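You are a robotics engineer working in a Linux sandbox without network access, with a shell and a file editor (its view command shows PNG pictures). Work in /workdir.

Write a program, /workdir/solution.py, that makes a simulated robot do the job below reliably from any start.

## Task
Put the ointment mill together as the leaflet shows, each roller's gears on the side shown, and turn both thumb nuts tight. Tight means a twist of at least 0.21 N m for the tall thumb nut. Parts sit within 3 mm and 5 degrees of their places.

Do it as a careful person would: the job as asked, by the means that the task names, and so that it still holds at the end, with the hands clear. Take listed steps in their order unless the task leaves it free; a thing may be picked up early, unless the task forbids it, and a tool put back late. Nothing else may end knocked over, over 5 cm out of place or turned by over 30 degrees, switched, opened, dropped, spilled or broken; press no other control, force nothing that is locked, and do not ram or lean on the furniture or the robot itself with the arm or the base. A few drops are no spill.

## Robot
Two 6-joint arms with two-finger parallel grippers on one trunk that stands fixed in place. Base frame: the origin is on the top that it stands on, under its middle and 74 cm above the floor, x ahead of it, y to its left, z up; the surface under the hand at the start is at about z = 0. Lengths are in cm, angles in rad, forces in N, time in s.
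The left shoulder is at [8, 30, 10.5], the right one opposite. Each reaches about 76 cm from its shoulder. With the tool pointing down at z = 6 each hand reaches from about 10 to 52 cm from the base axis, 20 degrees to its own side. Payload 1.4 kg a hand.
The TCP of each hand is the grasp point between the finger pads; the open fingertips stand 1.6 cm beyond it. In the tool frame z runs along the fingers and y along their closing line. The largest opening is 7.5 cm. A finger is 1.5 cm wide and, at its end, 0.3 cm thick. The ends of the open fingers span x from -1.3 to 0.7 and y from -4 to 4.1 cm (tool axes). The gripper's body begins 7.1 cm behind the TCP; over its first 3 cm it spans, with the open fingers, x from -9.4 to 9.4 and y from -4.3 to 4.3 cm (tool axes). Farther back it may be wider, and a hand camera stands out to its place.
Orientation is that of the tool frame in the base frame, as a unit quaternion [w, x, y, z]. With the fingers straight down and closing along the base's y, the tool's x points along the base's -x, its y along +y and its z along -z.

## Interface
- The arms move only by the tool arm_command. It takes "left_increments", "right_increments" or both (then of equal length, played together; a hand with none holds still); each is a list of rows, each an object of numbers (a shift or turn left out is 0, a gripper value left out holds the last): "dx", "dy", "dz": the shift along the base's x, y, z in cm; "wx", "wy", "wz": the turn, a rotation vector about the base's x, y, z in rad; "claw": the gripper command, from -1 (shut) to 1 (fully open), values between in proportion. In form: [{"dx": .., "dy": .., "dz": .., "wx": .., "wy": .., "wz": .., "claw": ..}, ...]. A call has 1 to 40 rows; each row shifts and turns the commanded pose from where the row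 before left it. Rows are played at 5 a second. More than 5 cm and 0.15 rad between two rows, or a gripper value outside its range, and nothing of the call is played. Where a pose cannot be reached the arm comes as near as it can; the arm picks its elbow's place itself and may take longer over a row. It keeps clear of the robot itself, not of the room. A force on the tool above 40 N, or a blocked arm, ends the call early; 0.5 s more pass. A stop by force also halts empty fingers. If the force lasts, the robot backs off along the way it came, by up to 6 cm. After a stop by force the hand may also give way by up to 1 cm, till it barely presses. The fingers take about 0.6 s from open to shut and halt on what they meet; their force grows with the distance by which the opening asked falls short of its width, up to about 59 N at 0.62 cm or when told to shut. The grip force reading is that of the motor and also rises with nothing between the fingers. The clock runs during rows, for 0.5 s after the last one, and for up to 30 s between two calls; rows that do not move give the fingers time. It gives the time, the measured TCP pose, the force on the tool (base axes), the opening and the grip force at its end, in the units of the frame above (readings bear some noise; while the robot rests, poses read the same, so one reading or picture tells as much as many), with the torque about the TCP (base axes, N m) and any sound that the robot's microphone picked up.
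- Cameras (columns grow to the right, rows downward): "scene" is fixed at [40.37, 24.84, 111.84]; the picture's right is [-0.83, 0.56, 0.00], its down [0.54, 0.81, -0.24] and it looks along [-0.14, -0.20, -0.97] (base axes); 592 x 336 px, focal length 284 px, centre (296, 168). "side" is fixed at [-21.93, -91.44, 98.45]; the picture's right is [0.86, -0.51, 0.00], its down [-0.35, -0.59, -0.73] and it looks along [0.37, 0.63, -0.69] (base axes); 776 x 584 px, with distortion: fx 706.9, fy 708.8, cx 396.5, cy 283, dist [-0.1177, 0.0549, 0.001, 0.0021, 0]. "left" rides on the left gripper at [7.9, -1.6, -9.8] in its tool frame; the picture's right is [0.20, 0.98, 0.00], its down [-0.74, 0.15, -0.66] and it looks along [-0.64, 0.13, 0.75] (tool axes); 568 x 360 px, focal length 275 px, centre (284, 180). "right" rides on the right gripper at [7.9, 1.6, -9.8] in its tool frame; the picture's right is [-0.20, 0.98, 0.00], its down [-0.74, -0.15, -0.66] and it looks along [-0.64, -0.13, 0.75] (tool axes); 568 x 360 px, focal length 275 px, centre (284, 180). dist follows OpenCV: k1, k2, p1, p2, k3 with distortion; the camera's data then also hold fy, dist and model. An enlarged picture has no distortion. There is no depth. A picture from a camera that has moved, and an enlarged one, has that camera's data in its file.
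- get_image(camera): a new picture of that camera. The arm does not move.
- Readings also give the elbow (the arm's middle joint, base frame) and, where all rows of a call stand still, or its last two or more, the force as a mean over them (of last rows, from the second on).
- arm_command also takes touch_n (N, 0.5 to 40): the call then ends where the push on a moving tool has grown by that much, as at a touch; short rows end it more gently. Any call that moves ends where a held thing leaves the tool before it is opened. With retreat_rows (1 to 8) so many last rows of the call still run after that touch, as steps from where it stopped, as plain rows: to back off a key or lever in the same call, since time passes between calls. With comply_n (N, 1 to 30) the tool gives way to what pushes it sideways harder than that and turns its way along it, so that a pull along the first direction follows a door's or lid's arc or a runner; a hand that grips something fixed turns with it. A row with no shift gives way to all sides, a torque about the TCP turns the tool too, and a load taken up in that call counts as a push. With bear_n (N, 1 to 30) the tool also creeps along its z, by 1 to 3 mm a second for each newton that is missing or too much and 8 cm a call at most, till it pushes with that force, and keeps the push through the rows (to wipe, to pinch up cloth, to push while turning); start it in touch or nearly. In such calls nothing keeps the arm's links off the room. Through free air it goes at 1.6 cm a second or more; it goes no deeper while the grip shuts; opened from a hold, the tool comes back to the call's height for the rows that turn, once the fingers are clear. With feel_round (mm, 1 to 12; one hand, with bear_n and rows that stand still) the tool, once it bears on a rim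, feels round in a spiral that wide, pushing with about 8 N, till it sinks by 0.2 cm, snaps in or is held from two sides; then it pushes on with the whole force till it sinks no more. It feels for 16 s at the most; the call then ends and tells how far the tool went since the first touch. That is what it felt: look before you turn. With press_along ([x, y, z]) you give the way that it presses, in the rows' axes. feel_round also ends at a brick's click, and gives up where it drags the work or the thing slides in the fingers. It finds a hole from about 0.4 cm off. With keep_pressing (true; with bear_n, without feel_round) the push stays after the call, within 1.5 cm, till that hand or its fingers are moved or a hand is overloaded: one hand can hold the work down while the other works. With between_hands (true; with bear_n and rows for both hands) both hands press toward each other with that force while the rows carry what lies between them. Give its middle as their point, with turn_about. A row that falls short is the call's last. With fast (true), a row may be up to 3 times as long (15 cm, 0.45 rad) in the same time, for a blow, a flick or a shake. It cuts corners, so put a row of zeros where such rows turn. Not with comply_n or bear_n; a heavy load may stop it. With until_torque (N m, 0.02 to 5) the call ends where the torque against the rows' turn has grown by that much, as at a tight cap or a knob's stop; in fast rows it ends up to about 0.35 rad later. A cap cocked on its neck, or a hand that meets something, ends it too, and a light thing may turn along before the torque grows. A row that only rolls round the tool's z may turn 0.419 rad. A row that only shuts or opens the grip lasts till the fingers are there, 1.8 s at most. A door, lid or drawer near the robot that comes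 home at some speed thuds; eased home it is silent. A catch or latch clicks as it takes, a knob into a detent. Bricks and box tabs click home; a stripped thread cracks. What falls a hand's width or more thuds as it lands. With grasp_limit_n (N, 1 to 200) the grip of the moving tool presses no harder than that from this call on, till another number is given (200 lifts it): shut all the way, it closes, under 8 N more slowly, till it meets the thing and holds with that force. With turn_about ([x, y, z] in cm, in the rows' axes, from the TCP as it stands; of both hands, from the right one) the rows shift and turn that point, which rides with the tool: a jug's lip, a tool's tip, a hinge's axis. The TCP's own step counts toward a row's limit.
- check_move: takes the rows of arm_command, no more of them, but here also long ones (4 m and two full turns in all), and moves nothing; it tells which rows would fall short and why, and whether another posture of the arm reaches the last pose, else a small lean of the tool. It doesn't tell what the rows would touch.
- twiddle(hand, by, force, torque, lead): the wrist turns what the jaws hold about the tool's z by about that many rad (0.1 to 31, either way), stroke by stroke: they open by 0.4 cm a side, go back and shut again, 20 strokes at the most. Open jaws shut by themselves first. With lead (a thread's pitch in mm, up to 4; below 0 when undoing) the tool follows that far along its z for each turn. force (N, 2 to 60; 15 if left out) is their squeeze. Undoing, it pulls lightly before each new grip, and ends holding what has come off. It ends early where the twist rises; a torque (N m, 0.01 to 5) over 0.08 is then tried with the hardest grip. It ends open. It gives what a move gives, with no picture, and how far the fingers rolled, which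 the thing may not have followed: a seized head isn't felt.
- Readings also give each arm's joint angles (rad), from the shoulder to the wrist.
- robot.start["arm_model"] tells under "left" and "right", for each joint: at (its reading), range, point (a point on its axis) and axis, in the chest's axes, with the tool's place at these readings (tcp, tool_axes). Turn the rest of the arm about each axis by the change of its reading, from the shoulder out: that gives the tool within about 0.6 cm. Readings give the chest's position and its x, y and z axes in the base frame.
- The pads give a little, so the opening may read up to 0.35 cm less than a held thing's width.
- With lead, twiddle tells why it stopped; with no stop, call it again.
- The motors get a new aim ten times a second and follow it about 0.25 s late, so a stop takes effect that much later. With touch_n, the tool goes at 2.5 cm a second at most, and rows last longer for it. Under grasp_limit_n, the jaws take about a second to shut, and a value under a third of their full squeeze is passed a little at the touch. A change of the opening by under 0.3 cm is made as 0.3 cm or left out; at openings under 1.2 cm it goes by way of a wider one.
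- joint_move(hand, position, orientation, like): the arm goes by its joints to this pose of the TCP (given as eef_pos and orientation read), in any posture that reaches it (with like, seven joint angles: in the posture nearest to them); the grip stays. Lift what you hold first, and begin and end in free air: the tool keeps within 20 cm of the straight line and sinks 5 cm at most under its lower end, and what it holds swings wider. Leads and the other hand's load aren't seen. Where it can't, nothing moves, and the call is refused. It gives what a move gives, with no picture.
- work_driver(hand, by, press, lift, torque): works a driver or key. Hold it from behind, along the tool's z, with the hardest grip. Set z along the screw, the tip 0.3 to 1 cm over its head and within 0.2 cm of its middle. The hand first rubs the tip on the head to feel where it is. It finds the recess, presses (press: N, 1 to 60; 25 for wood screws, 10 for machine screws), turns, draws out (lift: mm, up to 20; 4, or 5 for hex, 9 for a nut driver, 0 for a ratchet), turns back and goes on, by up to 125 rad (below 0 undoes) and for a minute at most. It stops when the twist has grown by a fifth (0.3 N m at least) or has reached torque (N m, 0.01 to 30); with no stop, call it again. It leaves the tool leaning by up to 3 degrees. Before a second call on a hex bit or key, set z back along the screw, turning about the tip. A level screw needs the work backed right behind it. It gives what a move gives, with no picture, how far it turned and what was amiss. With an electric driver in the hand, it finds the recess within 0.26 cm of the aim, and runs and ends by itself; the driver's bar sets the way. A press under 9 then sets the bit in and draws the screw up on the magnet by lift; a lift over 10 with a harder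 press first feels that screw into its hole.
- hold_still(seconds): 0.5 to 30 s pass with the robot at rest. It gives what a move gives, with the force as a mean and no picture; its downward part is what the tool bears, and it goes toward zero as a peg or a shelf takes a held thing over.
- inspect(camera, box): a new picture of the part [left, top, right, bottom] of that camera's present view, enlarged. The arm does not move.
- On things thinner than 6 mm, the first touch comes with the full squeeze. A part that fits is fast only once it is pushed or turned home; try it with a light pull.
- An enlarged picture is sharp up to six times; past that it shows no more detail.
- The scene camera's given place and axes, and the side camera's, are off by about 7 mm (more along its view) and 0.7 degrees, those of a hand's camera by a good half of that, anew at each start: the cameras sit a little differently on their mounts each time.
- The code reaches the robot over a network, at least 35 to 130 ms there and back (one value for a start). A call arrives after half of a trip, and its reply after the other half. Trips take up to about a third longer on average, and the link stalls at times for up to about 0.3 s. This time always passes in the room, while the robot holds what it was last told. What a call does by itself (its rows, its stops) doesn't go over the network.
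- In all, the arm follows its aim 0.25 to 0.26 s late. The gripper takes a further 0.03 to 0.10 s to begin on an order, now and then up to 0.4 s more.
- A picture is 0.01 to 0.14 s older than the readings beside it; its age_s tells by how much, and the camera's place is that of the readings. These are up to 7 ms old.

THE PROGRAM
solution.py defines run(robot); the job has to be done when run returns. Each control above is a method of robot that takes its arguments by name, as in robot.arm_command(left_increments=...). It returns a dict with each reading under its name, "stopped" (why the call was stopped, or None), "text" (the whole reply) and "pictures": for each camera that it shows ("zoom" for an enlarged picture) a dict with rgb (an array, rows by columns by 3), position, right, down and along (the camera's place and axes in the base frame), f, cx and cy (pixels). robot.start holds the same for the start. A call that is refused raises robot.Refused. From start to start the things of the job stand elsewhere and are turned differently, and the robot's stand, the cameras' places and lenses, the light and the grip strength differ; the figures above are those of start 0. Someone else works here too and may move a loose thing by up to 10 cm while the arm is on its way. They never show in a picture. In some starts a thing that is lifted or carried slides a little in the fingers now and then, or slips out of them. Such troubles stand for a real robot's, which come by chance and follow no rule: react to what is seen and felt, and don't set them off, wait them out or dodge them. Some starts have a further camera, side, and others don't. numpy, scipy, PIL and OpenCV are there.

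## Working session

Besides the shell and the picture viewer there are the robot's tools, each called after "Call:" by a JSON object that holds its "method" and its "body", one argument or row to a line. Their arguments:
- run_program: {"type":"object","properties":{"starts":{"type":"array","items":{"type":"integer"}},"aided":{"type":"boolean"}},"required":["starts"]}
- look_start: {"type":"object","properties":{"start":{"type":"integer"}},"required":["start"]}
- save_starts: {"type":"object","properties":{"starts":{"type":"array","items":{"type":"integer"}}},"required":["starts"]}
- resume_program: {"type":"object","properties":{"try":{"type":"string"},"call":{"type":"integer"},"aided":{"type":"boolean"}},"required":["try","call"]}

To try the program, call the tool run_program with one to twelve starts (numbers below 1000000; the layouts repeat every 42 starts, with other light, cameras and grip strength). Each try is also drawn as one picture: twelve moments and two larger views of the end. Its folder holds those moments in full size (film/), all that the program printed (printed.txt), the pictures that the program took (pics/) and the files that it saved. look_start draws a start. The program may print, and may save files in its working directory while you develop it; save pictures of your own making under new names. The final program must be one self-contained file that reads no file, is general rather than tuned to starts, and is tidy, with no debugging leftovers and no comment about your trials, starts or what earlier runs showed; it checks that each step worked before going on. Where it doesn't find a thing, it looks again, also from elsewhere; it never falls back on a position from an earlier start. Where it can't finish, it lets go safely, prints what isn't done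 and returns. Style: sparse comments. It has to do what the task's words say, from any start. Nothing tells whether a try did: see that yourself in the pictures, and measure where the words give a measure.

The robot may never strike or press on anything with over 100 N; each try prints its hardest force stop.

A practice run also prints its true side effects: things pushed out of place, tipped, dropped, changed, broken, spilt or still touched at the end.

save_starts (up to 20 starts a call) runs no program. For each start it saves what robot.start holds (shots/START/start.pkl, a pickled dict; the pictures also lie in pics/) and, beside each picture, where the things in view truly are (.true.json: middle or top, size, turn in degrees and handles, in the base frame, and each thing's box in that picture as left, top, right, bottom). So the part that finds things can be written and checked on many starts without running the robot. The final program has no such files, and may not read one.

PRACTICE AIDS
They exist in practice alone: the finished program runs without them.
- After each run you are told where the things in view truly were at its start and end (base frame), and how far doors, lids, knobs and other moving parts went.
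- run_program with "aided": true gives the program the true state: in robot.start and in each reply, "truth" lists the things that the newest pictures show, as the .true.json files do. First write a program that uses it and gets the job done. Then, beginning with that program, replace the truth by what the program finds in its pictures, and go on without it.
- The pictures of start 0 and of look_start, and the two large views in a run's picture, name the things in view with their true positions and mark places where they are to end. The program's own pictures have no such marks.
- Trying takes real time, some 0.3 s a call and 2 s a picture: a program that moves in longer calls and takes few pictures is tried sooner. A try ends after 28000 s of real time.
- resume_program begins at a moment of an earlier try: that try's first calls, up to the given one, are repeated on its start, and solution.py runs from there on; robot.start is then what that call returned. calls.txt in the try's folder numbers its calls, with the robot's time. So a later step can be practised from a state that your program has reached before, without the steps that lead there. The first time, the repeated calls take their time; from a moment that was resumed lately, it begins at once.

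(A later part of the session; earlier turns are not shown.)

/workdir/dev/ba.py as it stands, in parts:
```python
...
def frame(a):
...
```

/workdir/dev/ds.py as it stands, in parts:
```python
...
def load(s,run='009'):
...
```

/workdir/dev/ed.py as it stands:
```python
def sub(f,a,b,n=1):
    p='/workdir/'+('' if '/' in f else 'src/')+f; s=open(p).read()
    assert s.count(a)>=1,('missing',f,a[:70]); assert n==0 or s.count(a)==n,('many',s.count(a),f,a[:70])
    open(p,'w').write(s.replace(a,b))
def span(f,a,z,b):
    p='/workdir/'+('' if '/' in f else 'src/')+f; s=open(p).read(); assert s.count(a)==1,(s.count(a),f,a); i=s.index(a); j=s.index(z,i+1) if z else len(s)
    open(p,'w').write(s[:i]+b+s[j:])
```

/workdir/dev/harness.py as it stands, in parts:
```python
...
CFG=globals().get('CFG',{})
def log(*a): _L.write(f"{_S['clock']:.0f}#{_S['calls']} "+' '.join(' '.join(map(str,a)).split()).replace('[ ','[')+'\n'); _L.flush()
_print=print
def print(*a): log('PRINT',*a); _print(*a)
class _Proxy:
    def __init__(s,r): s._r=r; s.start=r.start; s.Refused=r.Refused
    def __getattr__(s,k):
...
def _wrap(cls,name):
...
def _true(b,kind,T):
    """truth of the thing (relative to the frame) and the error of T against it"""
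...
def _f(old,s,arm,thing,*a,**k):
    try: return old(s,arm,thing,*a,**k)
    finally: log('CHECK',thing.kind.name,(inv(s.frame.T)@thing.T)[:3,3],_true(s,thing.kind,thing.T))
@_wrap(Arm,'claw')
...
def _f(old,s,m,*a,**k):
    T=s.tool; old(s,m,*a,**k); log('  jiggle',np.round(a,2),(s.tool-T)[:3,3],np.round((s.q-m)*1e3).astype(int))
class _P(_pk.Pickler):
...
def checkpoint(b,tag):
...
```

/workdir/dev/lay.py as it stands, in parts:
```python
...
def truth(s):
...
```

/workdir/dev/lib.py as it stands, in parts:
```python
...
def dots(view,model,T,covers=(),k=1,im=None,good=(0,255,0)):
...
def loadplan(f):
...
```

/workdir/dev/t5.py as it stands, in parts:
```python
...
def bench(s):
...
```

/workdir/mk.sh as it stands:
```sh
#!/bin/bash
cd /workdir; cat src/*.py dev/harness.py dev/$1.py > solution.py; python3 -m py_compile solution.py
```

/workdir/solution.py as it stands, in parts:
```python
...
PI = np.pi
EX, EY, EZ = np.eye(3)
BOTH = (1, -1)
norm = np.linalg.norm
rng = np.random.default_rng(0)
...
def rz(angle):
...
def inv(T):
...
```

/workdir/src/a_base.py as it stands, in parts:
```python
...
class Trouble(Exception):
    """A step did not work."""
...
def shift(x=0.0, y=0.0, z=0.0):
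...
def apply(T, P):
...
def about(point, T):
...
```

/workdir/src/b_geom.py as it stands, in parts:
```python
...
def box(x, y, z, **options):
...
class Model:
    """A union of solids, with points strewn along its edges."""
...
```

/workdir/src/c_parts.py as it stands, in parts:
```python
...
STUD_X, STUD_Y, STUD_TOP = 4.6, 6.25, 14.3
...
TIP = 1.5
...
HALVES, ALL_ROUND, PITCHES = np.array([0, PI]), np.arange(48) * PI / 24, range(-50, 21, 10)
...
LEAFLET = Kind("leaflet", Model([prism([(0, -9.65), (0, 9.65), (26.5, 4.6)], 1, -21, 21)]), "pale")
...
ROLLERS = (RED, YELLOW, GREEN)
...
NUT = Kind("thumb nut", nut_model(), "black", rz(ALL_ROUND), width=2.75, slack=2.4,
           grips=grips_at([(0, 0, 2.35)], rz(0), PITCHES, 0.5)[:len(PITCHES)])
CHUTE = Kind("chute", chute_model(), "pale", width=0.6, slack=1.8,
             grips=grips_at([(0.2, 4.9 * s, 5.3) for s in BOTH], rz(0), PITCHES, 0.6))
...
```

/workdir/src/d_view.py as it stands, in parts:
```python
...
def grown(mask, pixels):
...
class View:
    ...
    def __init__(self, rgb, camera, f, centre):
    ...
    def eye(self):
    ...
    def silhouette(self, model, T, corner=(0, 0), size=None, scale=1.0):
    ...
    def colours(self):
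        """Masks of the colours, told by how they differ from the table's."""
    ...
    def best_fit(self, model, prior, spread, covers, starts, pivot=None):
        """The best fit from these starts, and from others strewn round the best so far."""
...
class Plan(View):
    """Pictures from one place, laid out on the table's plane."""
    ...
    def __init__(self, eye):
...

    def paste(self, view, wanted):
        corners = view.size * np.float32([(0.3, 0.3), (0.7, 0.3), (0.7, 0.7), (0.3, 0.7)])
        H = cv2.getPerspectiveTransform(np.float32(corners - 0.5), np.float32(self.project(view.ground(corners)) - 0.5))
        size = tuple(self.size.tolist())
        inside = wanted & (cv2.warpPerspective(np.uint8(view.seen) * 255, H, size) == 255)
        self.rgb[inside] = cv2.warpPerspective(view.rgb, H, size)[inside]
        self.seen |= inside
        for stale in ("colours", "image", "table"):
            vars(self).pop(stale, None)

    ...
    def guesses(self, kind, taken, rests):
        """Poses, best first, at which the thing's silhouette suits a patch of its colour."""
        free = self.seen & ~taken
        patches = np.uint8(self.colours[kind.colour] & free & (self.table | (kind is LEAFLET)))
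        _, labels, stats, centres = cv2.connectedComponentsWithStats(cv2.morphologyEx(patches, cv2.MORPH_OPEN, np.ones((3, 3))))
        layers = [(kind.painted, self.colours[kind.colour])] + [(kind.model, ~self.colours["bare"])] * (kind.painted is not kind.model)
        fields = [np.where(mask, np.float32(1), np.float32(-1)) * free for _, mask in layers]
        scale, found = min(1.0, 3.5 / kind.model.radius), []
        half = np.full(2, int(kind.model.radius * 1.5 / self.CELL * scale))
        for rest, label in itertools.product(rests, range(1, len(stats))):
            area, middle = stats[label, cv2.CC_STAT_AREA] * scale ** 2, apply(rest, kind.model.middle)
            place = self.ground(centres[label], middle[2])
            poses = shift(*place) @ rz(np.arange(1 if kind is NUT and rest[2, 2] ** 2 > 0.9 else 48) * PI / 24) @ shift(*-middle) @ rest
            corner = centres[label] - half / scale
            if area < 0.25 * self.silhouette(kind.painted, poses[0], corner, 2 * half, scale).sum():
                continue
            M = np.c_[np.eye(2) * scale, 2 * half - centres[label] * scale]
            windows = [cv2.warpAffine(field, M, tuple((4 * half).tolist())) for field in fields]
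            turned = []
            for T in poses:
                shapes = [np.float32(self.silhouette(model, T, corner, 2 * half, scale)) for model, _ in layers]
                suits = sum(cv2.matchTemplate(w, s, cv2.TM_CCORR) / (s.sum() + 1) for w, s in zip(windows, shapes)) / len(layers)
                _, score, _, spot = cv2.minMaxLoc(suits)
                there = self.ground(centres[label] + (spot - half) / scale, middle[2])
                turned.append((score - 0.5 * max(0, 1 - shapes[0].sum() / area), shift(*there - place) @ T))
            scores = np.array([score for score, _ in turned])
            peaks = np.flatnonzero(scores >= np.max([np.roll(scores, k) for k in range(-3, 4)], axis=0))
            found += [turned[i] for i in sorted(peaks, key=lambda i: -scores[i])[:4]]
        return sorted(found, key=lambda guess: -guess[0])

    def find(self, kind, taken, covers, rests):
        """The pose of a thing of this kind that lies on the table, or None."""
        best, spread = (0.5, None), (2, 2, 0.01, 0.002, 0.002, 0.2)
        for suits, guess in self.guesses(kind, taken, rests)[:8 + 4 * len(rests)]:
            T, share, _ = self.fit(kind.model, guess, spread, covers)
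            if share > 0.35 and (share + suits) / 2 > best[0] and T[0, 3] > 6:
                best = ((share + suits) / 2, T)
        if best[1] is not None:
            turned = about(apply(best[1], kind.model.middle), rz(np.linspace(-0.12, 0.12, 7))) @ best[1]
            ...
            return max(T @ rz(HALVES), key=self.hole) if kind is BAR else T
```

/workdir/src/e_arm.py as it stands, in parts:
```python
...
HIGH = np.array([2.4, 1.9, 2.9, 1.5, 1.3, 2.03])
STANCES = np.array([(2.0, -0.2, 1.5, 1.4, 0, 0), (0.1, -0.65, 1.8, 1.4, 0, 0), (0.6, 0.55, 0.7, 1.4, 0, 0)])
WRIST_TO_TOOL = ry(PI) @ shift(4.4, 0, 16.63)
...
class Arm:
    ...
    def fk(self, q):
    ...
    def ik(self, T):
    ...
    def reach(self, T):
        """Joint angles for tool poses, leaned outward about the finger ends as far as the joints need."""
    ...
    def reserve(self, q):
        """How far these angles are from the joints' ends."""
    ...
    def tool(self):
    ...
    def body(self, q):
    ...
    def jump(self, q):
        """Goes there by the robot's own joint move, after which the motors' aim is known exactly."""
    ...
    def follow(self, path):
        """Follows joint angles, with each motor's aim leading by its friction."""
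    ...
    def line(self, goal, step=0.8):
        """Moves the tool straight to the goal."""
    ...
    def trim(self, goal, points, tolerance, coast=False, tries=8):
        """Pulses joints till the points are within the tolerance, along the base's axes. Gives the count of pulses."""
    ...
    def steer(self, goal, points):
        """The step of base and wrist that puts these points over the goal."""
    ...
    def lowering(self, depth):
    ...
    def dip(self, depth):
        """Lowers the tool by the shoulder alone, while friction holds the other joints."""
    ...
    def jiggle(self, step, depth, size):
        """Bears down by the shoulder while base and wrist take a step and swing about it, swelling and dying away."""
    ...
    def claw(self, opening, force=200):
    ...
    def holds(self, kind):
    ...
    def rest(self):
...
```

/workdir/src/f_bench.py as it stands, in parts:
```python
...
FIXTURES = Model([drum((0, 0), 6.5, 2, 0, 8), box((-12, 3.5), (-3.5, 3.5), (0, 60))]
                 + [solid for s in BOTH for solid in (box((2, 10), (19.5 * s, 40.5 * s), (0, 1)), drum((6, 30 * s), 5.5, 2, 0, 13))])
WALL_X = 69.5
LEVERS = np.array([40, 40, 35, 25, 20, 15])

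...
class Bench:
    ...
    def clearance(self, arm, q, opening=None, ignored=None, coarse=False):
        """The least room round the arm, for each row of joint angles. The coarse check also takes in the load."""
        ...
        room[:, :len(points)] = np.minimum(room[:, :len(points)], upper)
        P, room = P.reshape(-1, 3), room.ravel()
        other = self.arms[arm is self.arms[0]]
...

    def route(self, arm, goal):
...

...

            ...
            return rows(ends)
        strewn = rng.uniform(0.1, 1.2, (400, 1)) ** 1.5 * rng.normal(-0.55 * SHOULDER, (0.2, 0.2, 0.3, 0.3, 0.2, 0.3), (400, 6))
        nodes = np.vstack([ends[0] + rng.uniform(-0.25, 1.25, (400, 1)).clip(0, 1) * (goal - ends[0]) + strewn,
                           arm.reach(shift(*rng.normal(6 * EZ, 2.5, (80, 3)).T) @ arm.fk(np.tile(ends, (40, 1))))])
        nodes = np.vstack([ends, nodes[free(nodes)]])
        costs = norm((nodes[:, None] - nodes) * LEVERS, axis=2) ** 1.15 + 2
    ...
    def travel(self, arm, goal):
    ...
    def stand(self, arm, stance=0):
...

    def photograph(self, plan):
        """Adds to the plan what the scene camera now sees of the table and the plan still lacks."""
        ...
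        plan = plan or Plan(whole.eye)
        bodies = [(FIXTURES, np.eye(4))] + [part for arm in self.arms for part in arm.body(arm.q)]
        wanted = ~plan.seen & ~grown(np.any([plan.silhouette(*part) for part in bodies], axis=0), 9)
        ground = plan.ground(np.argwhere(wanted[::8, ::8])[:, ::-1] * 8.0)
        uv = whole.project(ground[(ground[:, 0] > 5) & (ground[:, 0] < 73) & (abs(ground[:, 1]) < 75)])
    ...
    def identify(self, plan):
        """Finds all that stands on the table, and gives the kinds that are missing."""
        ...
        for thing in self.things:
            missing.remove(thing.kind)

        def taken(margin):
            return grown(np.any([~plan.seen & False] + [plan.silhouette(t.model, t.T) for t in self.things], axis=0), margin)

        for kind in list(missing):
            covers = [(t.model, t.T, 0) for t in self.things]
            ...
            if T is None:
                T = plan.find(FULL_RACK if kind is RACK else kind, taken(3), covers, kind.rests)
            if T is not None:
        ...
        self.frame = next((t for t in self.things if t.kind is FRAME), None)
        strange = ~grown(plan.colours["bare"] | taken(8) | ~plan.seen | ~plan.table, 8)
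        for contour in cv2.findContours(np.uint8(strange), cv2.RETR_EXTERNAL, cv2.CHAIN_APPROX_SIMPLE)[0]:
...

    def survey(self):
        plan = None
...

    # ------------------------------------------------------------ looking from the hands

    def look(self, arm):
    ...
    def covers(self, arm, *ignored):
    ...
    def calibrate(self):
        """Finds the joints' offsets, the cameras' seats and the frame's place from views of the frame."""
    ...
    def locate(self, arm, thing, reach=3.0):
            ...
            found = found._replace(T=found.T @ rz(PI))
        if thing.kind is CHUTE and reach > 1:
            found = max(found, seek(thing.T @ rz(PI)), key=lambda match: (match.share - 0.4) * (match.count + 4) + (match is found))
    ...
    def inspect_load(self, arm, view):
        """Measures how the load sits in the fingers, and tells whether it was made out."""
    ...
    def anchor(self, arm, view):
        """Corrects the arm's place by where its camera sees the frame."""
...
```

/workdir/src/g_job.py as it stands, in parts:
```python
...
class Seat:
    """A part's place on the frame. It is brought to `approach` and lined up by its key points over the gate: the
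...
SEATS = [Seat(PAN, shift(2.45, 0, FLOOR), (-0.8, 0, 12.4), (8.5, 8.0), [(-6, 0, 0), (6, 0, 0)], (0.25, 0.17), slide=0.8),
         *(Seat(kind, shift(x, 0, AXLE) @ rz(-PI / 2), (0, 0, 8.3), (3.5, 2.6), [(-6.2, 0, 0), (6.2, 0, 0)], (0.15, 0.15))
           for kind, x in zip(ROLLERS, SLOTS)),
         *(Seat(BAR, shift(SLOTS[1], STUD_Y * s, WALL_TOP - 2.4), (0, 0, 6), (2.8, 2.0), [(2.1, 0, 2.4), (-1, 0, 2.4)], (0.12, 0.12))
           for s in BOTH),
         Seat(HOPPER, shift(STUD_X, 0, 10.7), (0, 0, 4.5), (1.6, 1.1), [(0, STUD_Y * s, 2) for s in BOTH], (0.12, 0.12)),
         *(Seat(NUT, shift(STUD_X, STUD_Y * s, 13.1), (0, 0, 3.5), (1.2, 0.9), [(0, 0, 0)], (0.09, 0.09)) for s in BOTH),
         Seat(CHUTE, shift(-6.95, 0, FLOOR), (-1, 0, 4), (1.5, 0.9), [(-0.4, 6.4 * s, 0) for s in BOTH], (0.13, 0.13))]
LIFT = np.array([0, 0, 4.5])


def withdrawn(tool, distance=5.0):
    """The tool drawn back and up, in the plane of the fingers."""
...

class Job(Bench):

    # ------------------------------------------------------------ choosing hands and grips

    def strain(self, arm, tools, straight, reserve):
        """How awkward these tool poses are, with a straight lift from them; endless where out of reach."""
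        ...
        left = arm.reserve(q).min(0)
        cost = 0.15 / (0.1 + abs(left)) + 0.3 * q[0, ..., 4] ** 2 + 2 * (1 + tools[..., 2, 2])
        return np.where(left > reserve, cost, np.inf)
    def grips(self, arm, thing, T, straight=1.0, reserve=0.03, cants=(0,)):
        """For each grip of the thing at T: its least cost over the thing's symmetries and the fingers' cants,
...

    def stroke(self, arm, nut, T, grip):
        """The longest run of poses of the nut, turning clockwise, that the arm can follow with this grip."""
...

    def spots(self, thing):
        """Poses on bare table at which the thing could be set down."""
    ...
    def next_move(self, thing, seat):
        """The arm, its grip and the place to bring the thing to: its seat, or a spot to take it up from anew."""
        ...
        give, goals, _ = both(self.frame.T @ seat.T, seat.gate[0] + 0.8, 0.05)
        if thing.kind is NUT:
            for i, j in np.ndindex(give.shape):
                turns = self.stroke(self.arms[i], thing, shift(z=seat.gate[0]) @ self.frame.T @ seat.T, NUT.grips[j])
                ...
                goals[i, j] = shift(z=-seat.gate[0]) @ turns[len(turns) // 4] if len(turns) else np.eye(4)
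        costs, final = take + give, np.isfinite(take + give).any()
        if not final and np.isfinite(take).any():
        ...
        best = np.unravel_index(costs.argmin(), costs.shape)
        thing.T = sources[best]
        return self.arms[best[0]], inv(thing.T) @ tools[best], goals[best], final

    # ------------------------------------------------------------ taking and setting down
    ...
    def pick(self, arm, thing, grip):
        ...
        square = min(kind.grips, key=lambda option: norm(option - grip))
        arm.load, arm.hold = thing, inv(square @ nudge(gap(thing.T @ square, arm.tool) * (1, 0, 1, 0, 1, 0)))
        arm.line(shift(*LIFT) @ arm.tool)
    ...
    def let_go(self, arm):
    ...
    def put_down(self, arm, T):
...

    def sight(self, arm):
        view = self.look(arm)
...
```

View /workdir/dev/m.png

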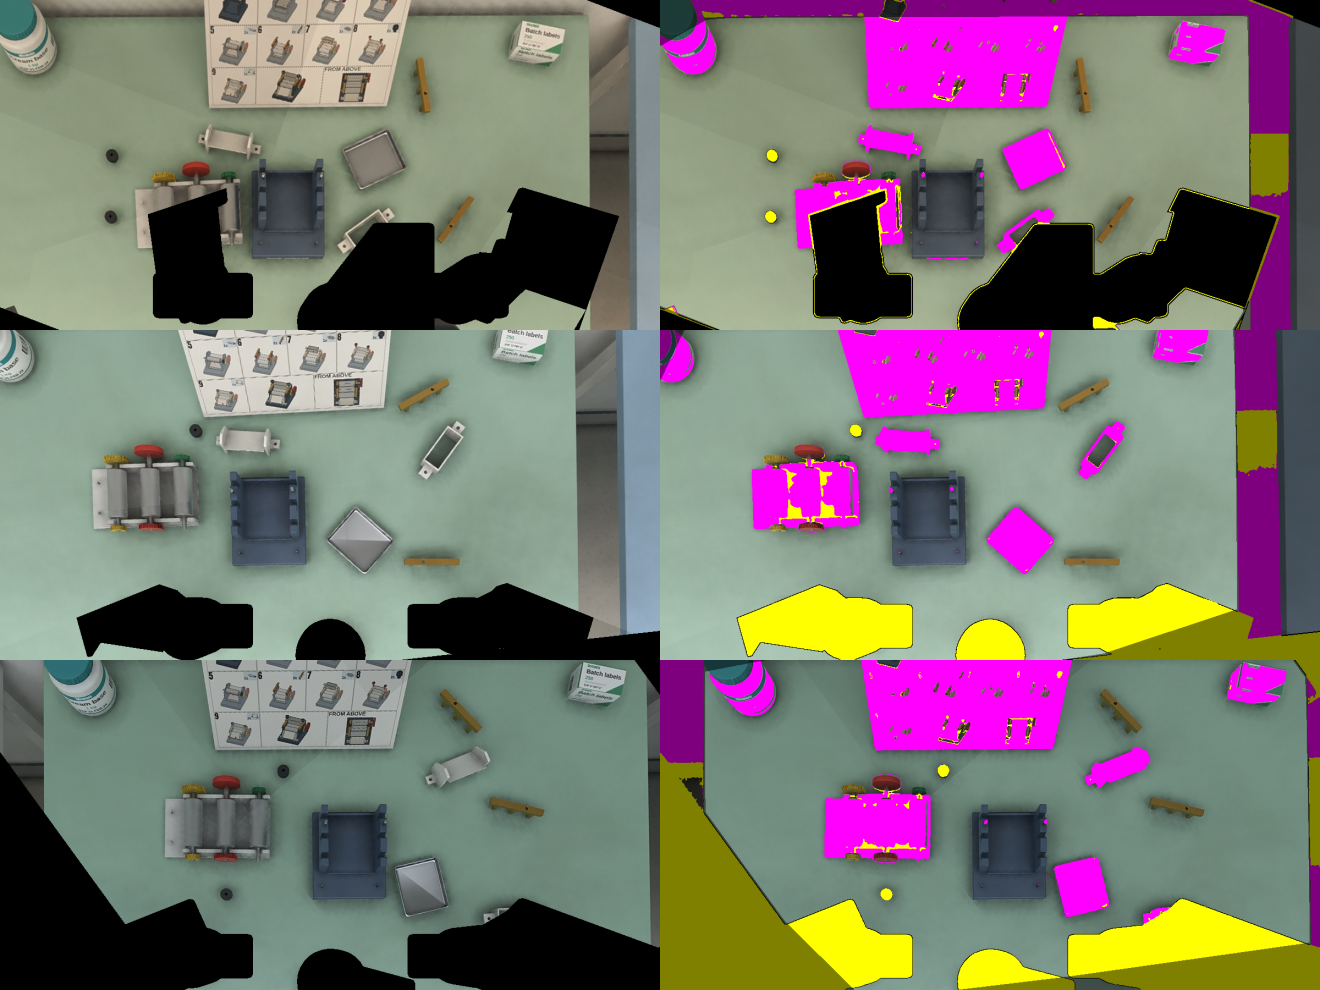

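```bash
cd /workdir && cat > dev/p.py <<'E'
exec(open('/workdir/dev/ed.py').read())
sub('d_view.py','''        free = self.seen & ~taken
        patches = np.uint8(self.colours[kind.colour] & free & (self.table | (kind is LEAFLET)))''','''        free = self.seen & self.table & ~taken
        patches = np.uint8(self.colours[kind.colour] & free)''')
sub('d_view.py','''            poses = shift(*place) @ rz(np.arange(1 if kind is NUT and rest[2, 2] ** 2 > 0.9 else 48) * PI / 24) @ shift(*-middle) @ rest
''','''            poses = shift(*place) @ rz(np.linspace(-0.3, 0.3, 13) if kind is LEAFLET else ALL_ROUND) @ shift(*-middle) @ rest
''')
sub('d_view.py','best, spread = (0.5, None)','best, spread = (0.55, None)')
sub('d_view.py','if share > 0.35 and (share + suits) / 2 > best[0] and T[0, 3] > 6:','if (share > 0.35 or kind is LEAFLET) and (share + suits) / 2 > best[0] and T[0, 3] > 6:')
sub('e_arm.py','STANCES = np.array([(2.0, -0.2, 1.5, 1.4, 0, 0), (0.1, -0.65, 1.8, 1.4, 0, 0), (0.6, 0.55, 0.7, 1.4, 0, 0)])',
'''STANCES = np.array([(2.0, -0.2, 1.5, 1.4, 0, 0), (0.1, -0.65, 1.8, 1.4, 0, 0), (1.1, -0.65, 1.8, 1.4, 0, 0),
                    (0.0, 0.5, 0.7, 1.4, 0, 0), (0.8, 0.55, 0.7, 1.4, 0, 0), (1.8, 0.55, 0.7, 1.4, 0, 0)])''')
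sub('f_bench.py','''    def photograph(self, plan):''','''    def shade(self, plan, parts):
        return grown(np.any([plan.seen & False] + [plan.silhouette(*part) for part in parts], axis=0), 9)

    def photograph(self, plan):''')
sub('f_bench.py','''        bodies = [(FIXTURES, np.eye(4))] + [part for arm in self.arms for part in arm.body(arm.q)]
        wanted = ~plan.seen & ~grown(np.any([plan.silhouette(*part) for part in bodies], axis=0), 9)
''','''        wanted = ~plan.seen & ~plan.shade([(FIXTURES, np.eye(4))] + [part for arm in self.arms for part in arm.body(arm.q)], 9)
''')
span('f_bench.py','    def shade(self','    def photograph','')
sub('d_view.py','''    def paste(self''','''    def shade(self, parts, margin):
        return grown(np.any([self.seen & False] + [self.silhouette(model, T) for model, T, *_ in parts], axis=0), margin)

    def paste(self''')
span('f_bench.py','''        def taken(margin):''','        for kind in list(missing)','')
sub('f_bench.py','''            missing.remove(thing.kind)

''','''            missing.remove(thing.kind)
''')
sub('f_bench.py','taken(3), covers','plan.shade(covers, 3), covers')
sub('f_bench.py','''| taken(8) |''','''| plan.shade([(t.model, t.T) for t in self.things], 8) |''')
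span('f_bench.py','    def survey(self):','    # ------------------------------------------------------------ looking from the hands','''    def survey(self, thorough):
        """Looks the table over, moving the arms to uncover what they hide."""
        plan, stances = None, (0, 0)
        for _ in range(4):
            for arm, stance in zip(self.arms, stances):
                self.stand(arm, stance)
            self.plan = plan = self.photograph(plan)
            missing = self.identify(plan)
            hidden = plan.silhouette(WORK_AREA, np.eye(4)) & ~plan.seen & ~plan.shade([(FIXTURES, np.eye(4))], 9)
            shades = [[hidden & plan.shade(arm.body(arm.stance(i)), 9) for i in range(len(STANCES))] for arm in self.arms]
            before, stances = stances, tuple(np.sum(shades, axis=(2, 3)).argmin(1))
            gain = (hidden & ~shades[0][stances[0]] & ~shades[1][stances[1]]).sum() * Plan.CELL ** 2
            if stances == before or gain < (1 if missing else 15) or not (missing or thorough):
                return

''')
sub('f_bench.py','WALL_X = 69.5','WALL_X = 69.5\nWORK_AREA = Model([box((7, 66), (-68, 68), (0, 1))])')
sub('f_bench.py','''        P, room = P.reshape''','''        P, room = P.reshape''')

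# ---- job
span('g_job.py','''        if thing.kind is NUT:
            for i, j''','        costs, final =','')
sub('g_job.py','''*(Seat(NUT, shift(STUD_X, STUD_Y * s, 13.1), (0, 0, 3.5), (1.2, 0.9), [(0, 0, 0)], (0.09, 0.09)) for s in BOTH)''',
 '''*(Seat(NUT, shift(STUD_X, STUD_Y * s, 13.7), (0, 0, 3), (0.6, 0.3), [(0, 0, 0)], (0.1, 0.1)) for s in BOTH)''')
sub('g_job.py','LIFT = np.array([0, 0, 4.5])','LIFT = np.array([0, 0, 4.5])\nTHREAD, PITCH = 0.6, 0.1')
span('g_job.py','    def stroke(self','    def spots','')
span('g_job.py','    def sight(self, arm):',None,'''    # ------------------------------------------------------------ fitting

    def sight(self, arm):
        view = self.look(arm)
        self.anchor(arm, view)
        self.inspect_load(arm, view)

    def line_up(self, arm, seat, T):
        """Brings the load over the pose T, so that the shoulder alone lowers it there and a little farther."""
        for _ in range(4):
            goal, keys = T @ inv(arm.hold), apply(arm.hold, seat.keys)
            hover = arm.fk(arm.reach(shift(z=-0.3) @ goal) - arm.lowering(0.9))
            if norm(apply(arm.tool, keys) - apply(hover, keys), axis=1).max() > 0.9:
                arm.line(shift(z=0.2) @ hover)
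            elif not arm.trim(hover, keys, (0.4, 0.4, 0.3)) + arm.trim(goal, keys, (*seat.tolerance, 0.2), coast=True):
                return
            self.sight(arm)

    def height(self, arm, seat, T):
        return (apply(arm.tool @ arm.hold, seat.keys) - apply(T, seat.keys))[:, 2].max()

    def work_down(self, arm, seat, T, level):
        """Jiggles the load toward T while it sinks, and tells whether it got under the level."""
        drift = np.zeros(6)
        for size in (0.7, 1.1, 1.1, 1.1, 1.1):
            if self.height(arm, seat, T) < level:
                break
            before = arm.tool[2, 3]
            step = arm.steer(shift(z=self.height(arm, seat, T)) @ T @ inv(arm.hold), apply(arm.hold, seat.keys))
            drift += 0.7 * step * (size > 1)
            arm.jiggle(step + drift, 0.65, size)
            self.sight(arm)
            if size > 1 and arm.tool[2, 3] > before - 0.1:
                break
        return self.height(arm, seat, T) < level

    def enter(self, arm, seat, T):
        """Gets the load through the gate, trying anew a little to the side where it stays caught."""
        top, through = seat.gate
        for attempt in range(8):
            aside = shift(*0.9 * np.sqrt(attempt) * seat.tolerance * (np.cos(2.4 * attempt), np.sin(2.4 * attempt))) @ T
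            self.line_up(arm, seat, shift(z=top) @ aside)
            arm.dip(self.height(arm, seat, T) - top + 0.7)
            self.sight(arm)
            if self.work_down(arm, seat, aside, through):
                return
            arm.dip(self.height(arm, seat, T) - top - 0.7)
            self.sight(arm)
        raise Trouble(f"the {seat.kind.name} does not go in")

    def fit_in(self, arm, seat, T):
        thing, short = arm.load, shift(-seat.slide) @ T
        self.travel(arm, arm.reach(shift(*seat.approach) @ T @ inv(arm.hold)))
        self.sight(arm)
        self.enter(arm, seat, short)
        arm.line(short @ inv(arm.hold), 0.5)
        self.sight(arm)
        self.work_down(arm, seat, short, 0.3)
        if seat.slide:
            arm.line(shift(0.7, 0, 0.1) @ T @ inv(arm.hold), 0.3)
        self.let_go(arm)
        self.check(arm, thing, seat, T)

    def measure(self, arm, thing, T, spread):
        view = self.look(arm)
        self.anchor(arm, view)
        return view.best_fit(thing.model, T, spread, self.covers(arm, thing), [T, thing.T])

    def check(self, arm, thing, seat, T):
        found = self.measure(arm, thing, T, [0.3] * 3 + [0.05] * 3)
        off = apply(found.T, seat.keys) - apply(T, seat.keys)
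        if found.share < 0.3:
            raise Trouble(f"the {thing.kind.name} is not in its place")
        thing.fitted = off[:, 2].max() < 0.38 and abs(off.mean(0)).max() < (0.3 if seat.slide else 0.6)
        thing.T = T if thing.fitted else found.T
        self.known.append(thing)

    def bring(self, seat):
        for _ in range(5):
            loose = [t for t in self.things if t.kind is seat.kind and not t.fitted]
            if not loose:
                raise Trouble(f"no {seat.kind.name} is to be seen")
            thing = max(loose, key=lambda t: t in self.known)
            arm, grip, T, final = self.next_move(thing, seat)
            if not self.pick(arm, thing, grip):
                continue
            if final:
                self.fit_in(arm, seat, T)
            else:
                self.put_down(arm, T)
            if thing.fitted:
                return thing
        raise Trouble(f"the {seat.kind.name} does not stay in its place")

    # ------------------------------------------------------------ screwing

    def stroke(self, arm, nut, grip):
        """The longest run of poses of the nut, turning clockwise, that the arm can follow with this grip."""
        poses = nut.T @ rz(-ALL_ROUND)
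        q = arm.ik(np.array([poses, shift(z=1) @ poses]) @ grip)
        fine = (arm.reserve(q).min(0) > 0.03) & (self.clearance(arm, q[1], NUT.width + NUT.slack, nut) > 0.2)
        runs = [list(run) for good, run in itertools.groupby(np.tile(range(len(fine)), 2), fine.__getitem__) if good]
        return poses[max(runs, key=len, default=[])]

    def tighten(self, nut):
        arm, grip = self.arms[int(nut.T[1, 3] < 0)], NUT.grips[PITCHES.index(-30)]
        top, turns = nut.T[2, 3], self.stroke(arm, nut, grip)
        self.travel(arm, arm.reach(withdrawn(turns[-1] @ grip, 4)))
        arm.claw(NUT.width + NUT.slack)
        self.anchor(arm, self.look(arm))
        arm.line(shift(z=1) @ turns[-1] @ grip)
        force = 10
        for n in range(26):
            arm.follow(arm.reach(np.array([*shift(z=1) @ turns[::-1], turns[0]]) @ grip))
            found = self.measure(arm, nut, nut.T, (0.05, 0.05, 0.2, 0.01, 0.01, 0.01))
            nut.T = shift(z=np.clip(found.T[2, 3], top - THREAD, top) - nut.T[2, 3]) @ nut.T
            turns[:, 2, 3] = nut.T[2, 3]
            arm.trim(turns[0] @ grip, [(0, 0, TIP)], (0.2, 0.2, 0.15))
            arm.claw(0, force)
            path = arm.reach(about(nut.T[:3, 3], rz(-ALL_ROUND[1:len(turns) if force < 11 else 5])) @ arm.tool)
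            arm.follow(path)
            M0 = arm.moment; arm.rest()
            log('STROKE', n, len(path), force, 'z', found.T[2, 3].round(2), 'lag', np.round((arm.q - path[-1]) * 1e3), 'M', M0, arm.moment[2], 'F', arm.force, _S['reply'][arm.name + '_gripper_force'], _true(self, NUT, nut.T)[:36])
            arm.claw(NUT.width + NUT.slack)
            if force > 24:
                break
            if arm.moment[2] > 0.2 or force > 10 or n > 20:
                force += 4
        arm.line(withdrawn(arm.tool))

    # ------------------------------------------------------------ the whole

    def free_hand(self, arm):
        """Sets down whatever the hand holds and draws it back."""
        if arm.load and arm.holds(arm.load.kind):
            raise RuntimeError
        arm.load = None
        if arm.tool[2, 3] < 22:
            arm.claw(max(arm.opening, 2))
            arm.line(withdrawn(arm.tool, 3))

    def persist(self, step, *arguments):
        """Does a step, and after any trouble clears the hands, looks the table over and tries again."""
        for attempt in itertools.count():
            try:
                if attempt:
                    for arm in self.arms:
                        self.free_hand(arm)
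                    self.survey(thorough=attempt > 1)
                return step(*arguments)
            except (Trouble, self.robot.Refused):
                if attempt == 6:
                    raise
''')
sub('g_job.py','''        arm.load, arm.hold = thing, inv(''','''        self.known = [other for other in self.known if other is not thing]
        arm.load, arm.hold = thing, inv(''')
sub('dev/harness.py','''np.round((s.q-m)*1e3).astype(int))''','''np.round(m*1e3).astype(int))
@_wrap(Job,'measure')
def _f(old,s,*a,**k): _S['found']=old(s,*a,**k); return _S['found']
Trouble.__init__=lambda s,m:(Exception.__init__(s,m),log('TROUBLE',m))[0]''')
sub('dev/harness.py',"log('CHECK',thing.kind.name,(inv(s.frame.T)@thing.T)[:3,3],_true(s,thing.kind,thing.T))","log('CHECK',thing.kind.name,thing.fitted,round(_S['found'].share,2),(inv(s.frame.T)@_S['found'].T)[:3,3],_true(s,thing.kind,_S['found'].T))")
E
python3 dev/p.py; cat > dev/x2.py <<'E'
def main(robot,b):
    if b is None:
        b=Job(robot); b.done=CFG.get('first',0)
        for arm in b.arms: arm.jump(np.r_[arm.q[0],STANCES[0][1:]])
        b.survey(True); b.calibrate()
    for seat in SEATS[b.done:]:
        b.arms[0].rest(); checkpoint(b,b.done)
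        t=b.persist(b.bring,seat)
        if seat.kind is NUT: b.persist(b.tighten,t)
        b.done+=1
    b.arms[0].rest(); checkpoint(b,b.done)
E
./mk.sh x2; python3 dev/t9.py '*' & python3 dev/t5.py 13 8 33 36; wait
```

```text
0 020 3 [] [] 2 7s
13 20_ 2 [] ['yellow roller 0.2 180', 'drip pan 0.3 6'] 3 10s
20 14_ 1 [] [] 3 7s
38 14_ 3 ['thumb nut'] ['bearing bar 1.0 1'] 2 7s
13 [25. 10.] 38s pan:r30 red:l18 yel:l55 gre:l45 bar:r20l20 bar:r20 hop:l20 nut:l20 nut:l20 chu:l0(15,X)
3 020 1 [] [] 2 8s
6 016 1 ['hopper'] [] 2 8s
8 020 1 [] ['bearing bar 1.1 0'] 2 8s
28 20_ 1 [] [] 3 8s
8 [30. 10.] 36s pan:r0l30 red:l18 yel:l55 gre:l45 bar:r30l20 bar:r30 hop:r30 nut:l30 nut:l20 chu:r30
33 [25. 15.] 22s pan:l30 red:l18 yel:l48 gre:l45 bar:l10(X,22) bar:r30l20 hop:r30 nut:l40 nut:l20 chu:r10(38,X)
36 [25. 10.] 17s pan:r10r20 red:l18 yel:l55 gre:l45 bar:l20 bar:r30 hop:r30 nut:l20 nut:l20 chu:r30(37,X)
```

```bash
cd /workdir && cat > dev/t10.py <<'E'
exec(open('/workdir/dev/t5.py').read().split("if __name__")[0])
j=bench(36)
for seat in SEATS[:-1]:
    th=next(t for t in j.things if t.kind is seat.kind and not t.fitted); th.T=j.frame.T@seat.T; th.fitted=True
seat=SEATS[-1]; th=next(t for t in j.things if t.kind is CHUTE)
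a,g,T,fin=j.next_move(th,seat); a.opening=.6; g=min(th.kind.grips,key=lambda x:norm(x-g)); a.load,a.hold=th,inv(g)
for d in [(-1,0,4),(-1,0,6),(-1,0,9),(-2,0,6),(-2,0,9),(-3,0,6),(-3,-3,6),(-3,-6,6),(-3,-9,6),(-3,-12,6),(-1,0,12),(-1,0,15)]:
    q=a.reach(shift(*d)@T@g)[None]; print(d,q[0],a.reserve(q),j.clearance(a,q,coarse=True),j.clearance(a,q))
print(T@g)
j=bench(38); j.things=[]; plan=loadplan('/workdir/runs/014_start38/plan003.pkl'); j.identify(plan)
im=None
for t in j.things: im=dots(plan,t.model,t.T,im=im)
j=bench(13); j.things=[]; plan=loadplan('/workdir/runs/020_start13/plan002.pkl'); j.identify(plan)
im2=None
for t in j.things: im2=dots(plan,t.model,t.T,im=im2,k=2)
cv2.imwrite('/workdir/dev/m.png',np.hstack([im[:300,250:750],im2[420:720,1200:1520]]))
E
python3 dev/t10.py
```

```text
(-1, 0, 4) [ 1.38  0.3   1.46  1.27 -0.51 -1.35] [0.23] [1.4] [1.4]
(-1, 0, 6) [ 1.38  0.31  1.37  1.36 -0.51 -1.35] [0.14] [1.4] [1.4]
(-1, 0, 9) [ 1.38  0.33  1.22  1.49 -0.51 -1.35] [0.01] [1.4] [1.4]
(-2, 0, 6) [ 1.41  0.3   1.37  1.37 -0.52 -1.39] [0.13] [1.4] [1.4]
(-2, 0, 9) [ 1.41  0.32  1.23  1.49 -0.52 -1.39] [0.01] [1.34] [1.34]
(-3, 0, 6) [ 1.44  0.3   1.38  1.39 -0.52 -1.42] [0.11] [1.4] [1.4]
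(-3, -3, 6) [ 1.43  0.18  1.53  1.35 -0.52 -1.4 ] [0.15] [-1.6] [-1.6]
(-3, -6, 6) [ 1.41  0.06  1.66  1.33 -0.52 -1.39] [0.17] [-3.25] [-3.25]
(-3, -9, 6) [ 1.39 -0.05  1.78  1.32 -0.51 -1.37] [0.18] [-3.18] [-3.2]
(-3, -12, 6) [ 1.37 -0.17  1.88  1.32 -0.51 -1.34] [0.18] [-0.2] [-0.2]
(-1, 0, 12) [ 1.38  0.27  1.18  1.49 -0.51 -1.35] [0.01] [0.73] [0.72]
(-1, 0, 15) [ 1.38  0.22  1.14  1.49 -0.51 -1.35] [0.01] [0.28] [0.11]
[[-0.87  0.    0.5  18.2 ]
 [ 0.    1.    0.    5.1 ]
 [-0.5   0.   -0.87  9.08]
 [ 0.    0.    0.    1.  ]]
```

View /workdir/dev/m.png

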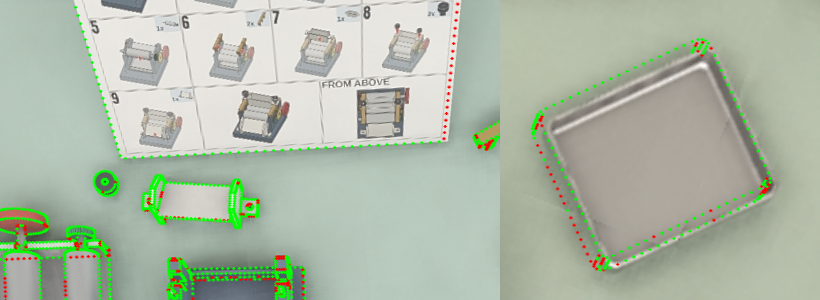

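```bash
cd /workdir && cat > dev/p.py <<'E'
exec(open('/workdir/dev/ed.py').read())
span('f_bench.py','        strewn = rng.uniform','        nodes = np.vstack([ends, nodes','''        nodes = ends[0] + rng.uniform(-0.25, 1.25, (900, 1)).clip(0, 1) * (goal - ends[0])
        nodes += rng.uniform(0.1, 1.3, (900, 1)) * rng.normal((0, -0.25, -0.3, 0, 0, 0), (0.2, 0.35, 0.35, 0.3, 0.25, 0.4), (900, 6))
        nodes[:80] = arm.reach(shift(*rng.normal(6 * EZ, 2.5, (80, 3)).T) @ arm.fk(np.tile(ends, (40, 1))))
''')
sub('g_job.py','''cost = 0.15 / (0.1 + abs(left)) + 0.3 * q[0, ..., 4] ** 2 + 2 * (1 + tools[..., 2, 2])''',
'''across = np.maximum(-arm.side * q[0, ..., 0] - 0.9, 0)
        cost = 0.15 / (0.1 + abs(left)) + 0.3 * q[0, ..., 4] ** 2 + 2 * (1 + tools[..., 2, 2]) + across * (arm.side * tools[..., 1, 3] < 0)''')
sub('g_job.py','''        costs, final = take + give,''','''        tried = self.tried.setdefault(seat, np.zeros(take.shape))
        take += 0.5 * tried + 0.3 * tried.sum(1, keepdims=True)
        costs, final = take + give,''')
sub('g_job.py','''        thing.T = sources[best]
''','''        thing.T = sources[best]
        tried[best] += 1
''')
sub('g_job.py','''class Job(Bench):
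''','''class Job(Bench):
    def __init__(self, robot):
        super().__init__(robot)
        self.tried = {}
''')
sub('f_bench.py','if thing.kind is CHUTE and reach > 1:','if thing.kind in (CHUTE, *ROLLERS) and reach > 1:')
E
python3 dev/p.py; ./mk.sh x2; python3 dev/t5.py 13 33 & python3 dev/t5.py 36 38; wait; python3 - <<'E'
exec(open('/workdir/dev/lib.py').read())
print([t['centre'] for t in truth(38) if 'nut' in t['name']])
E
```

```text
36 [25. 10.] 39s pan:r20r30 red:l18 yel:l55 gre:l45 bar:l20 bar:r20 hop:r30 nut:l20 nut:l20 chu:r30(37,X)
13 [25. 10.] 45s pan:r30 red:l18 yel:l55 gre:l45 bar:r20l20 bar:r20 hop:l20 nut:l20 nut:l20 chu:l0(15,X)
38 [30. 15.] 37s pan:l30 red:l25 yel:l48 gre:l45 bar:r0l20 bar:r50 hop:r40 nut:l20 nut:l20 chu:l10r10(38,X)
33 [25. 15.] 37s pan:l30 red:l18 yel:l48 gre:l45 bar:l10 bar:r30l20 hop:r30 nut:l40 nut:l20 chu:l30(17,X)
[[51.5, 31.4, 1.5], [10.1, 48.6, 1.5]]
```

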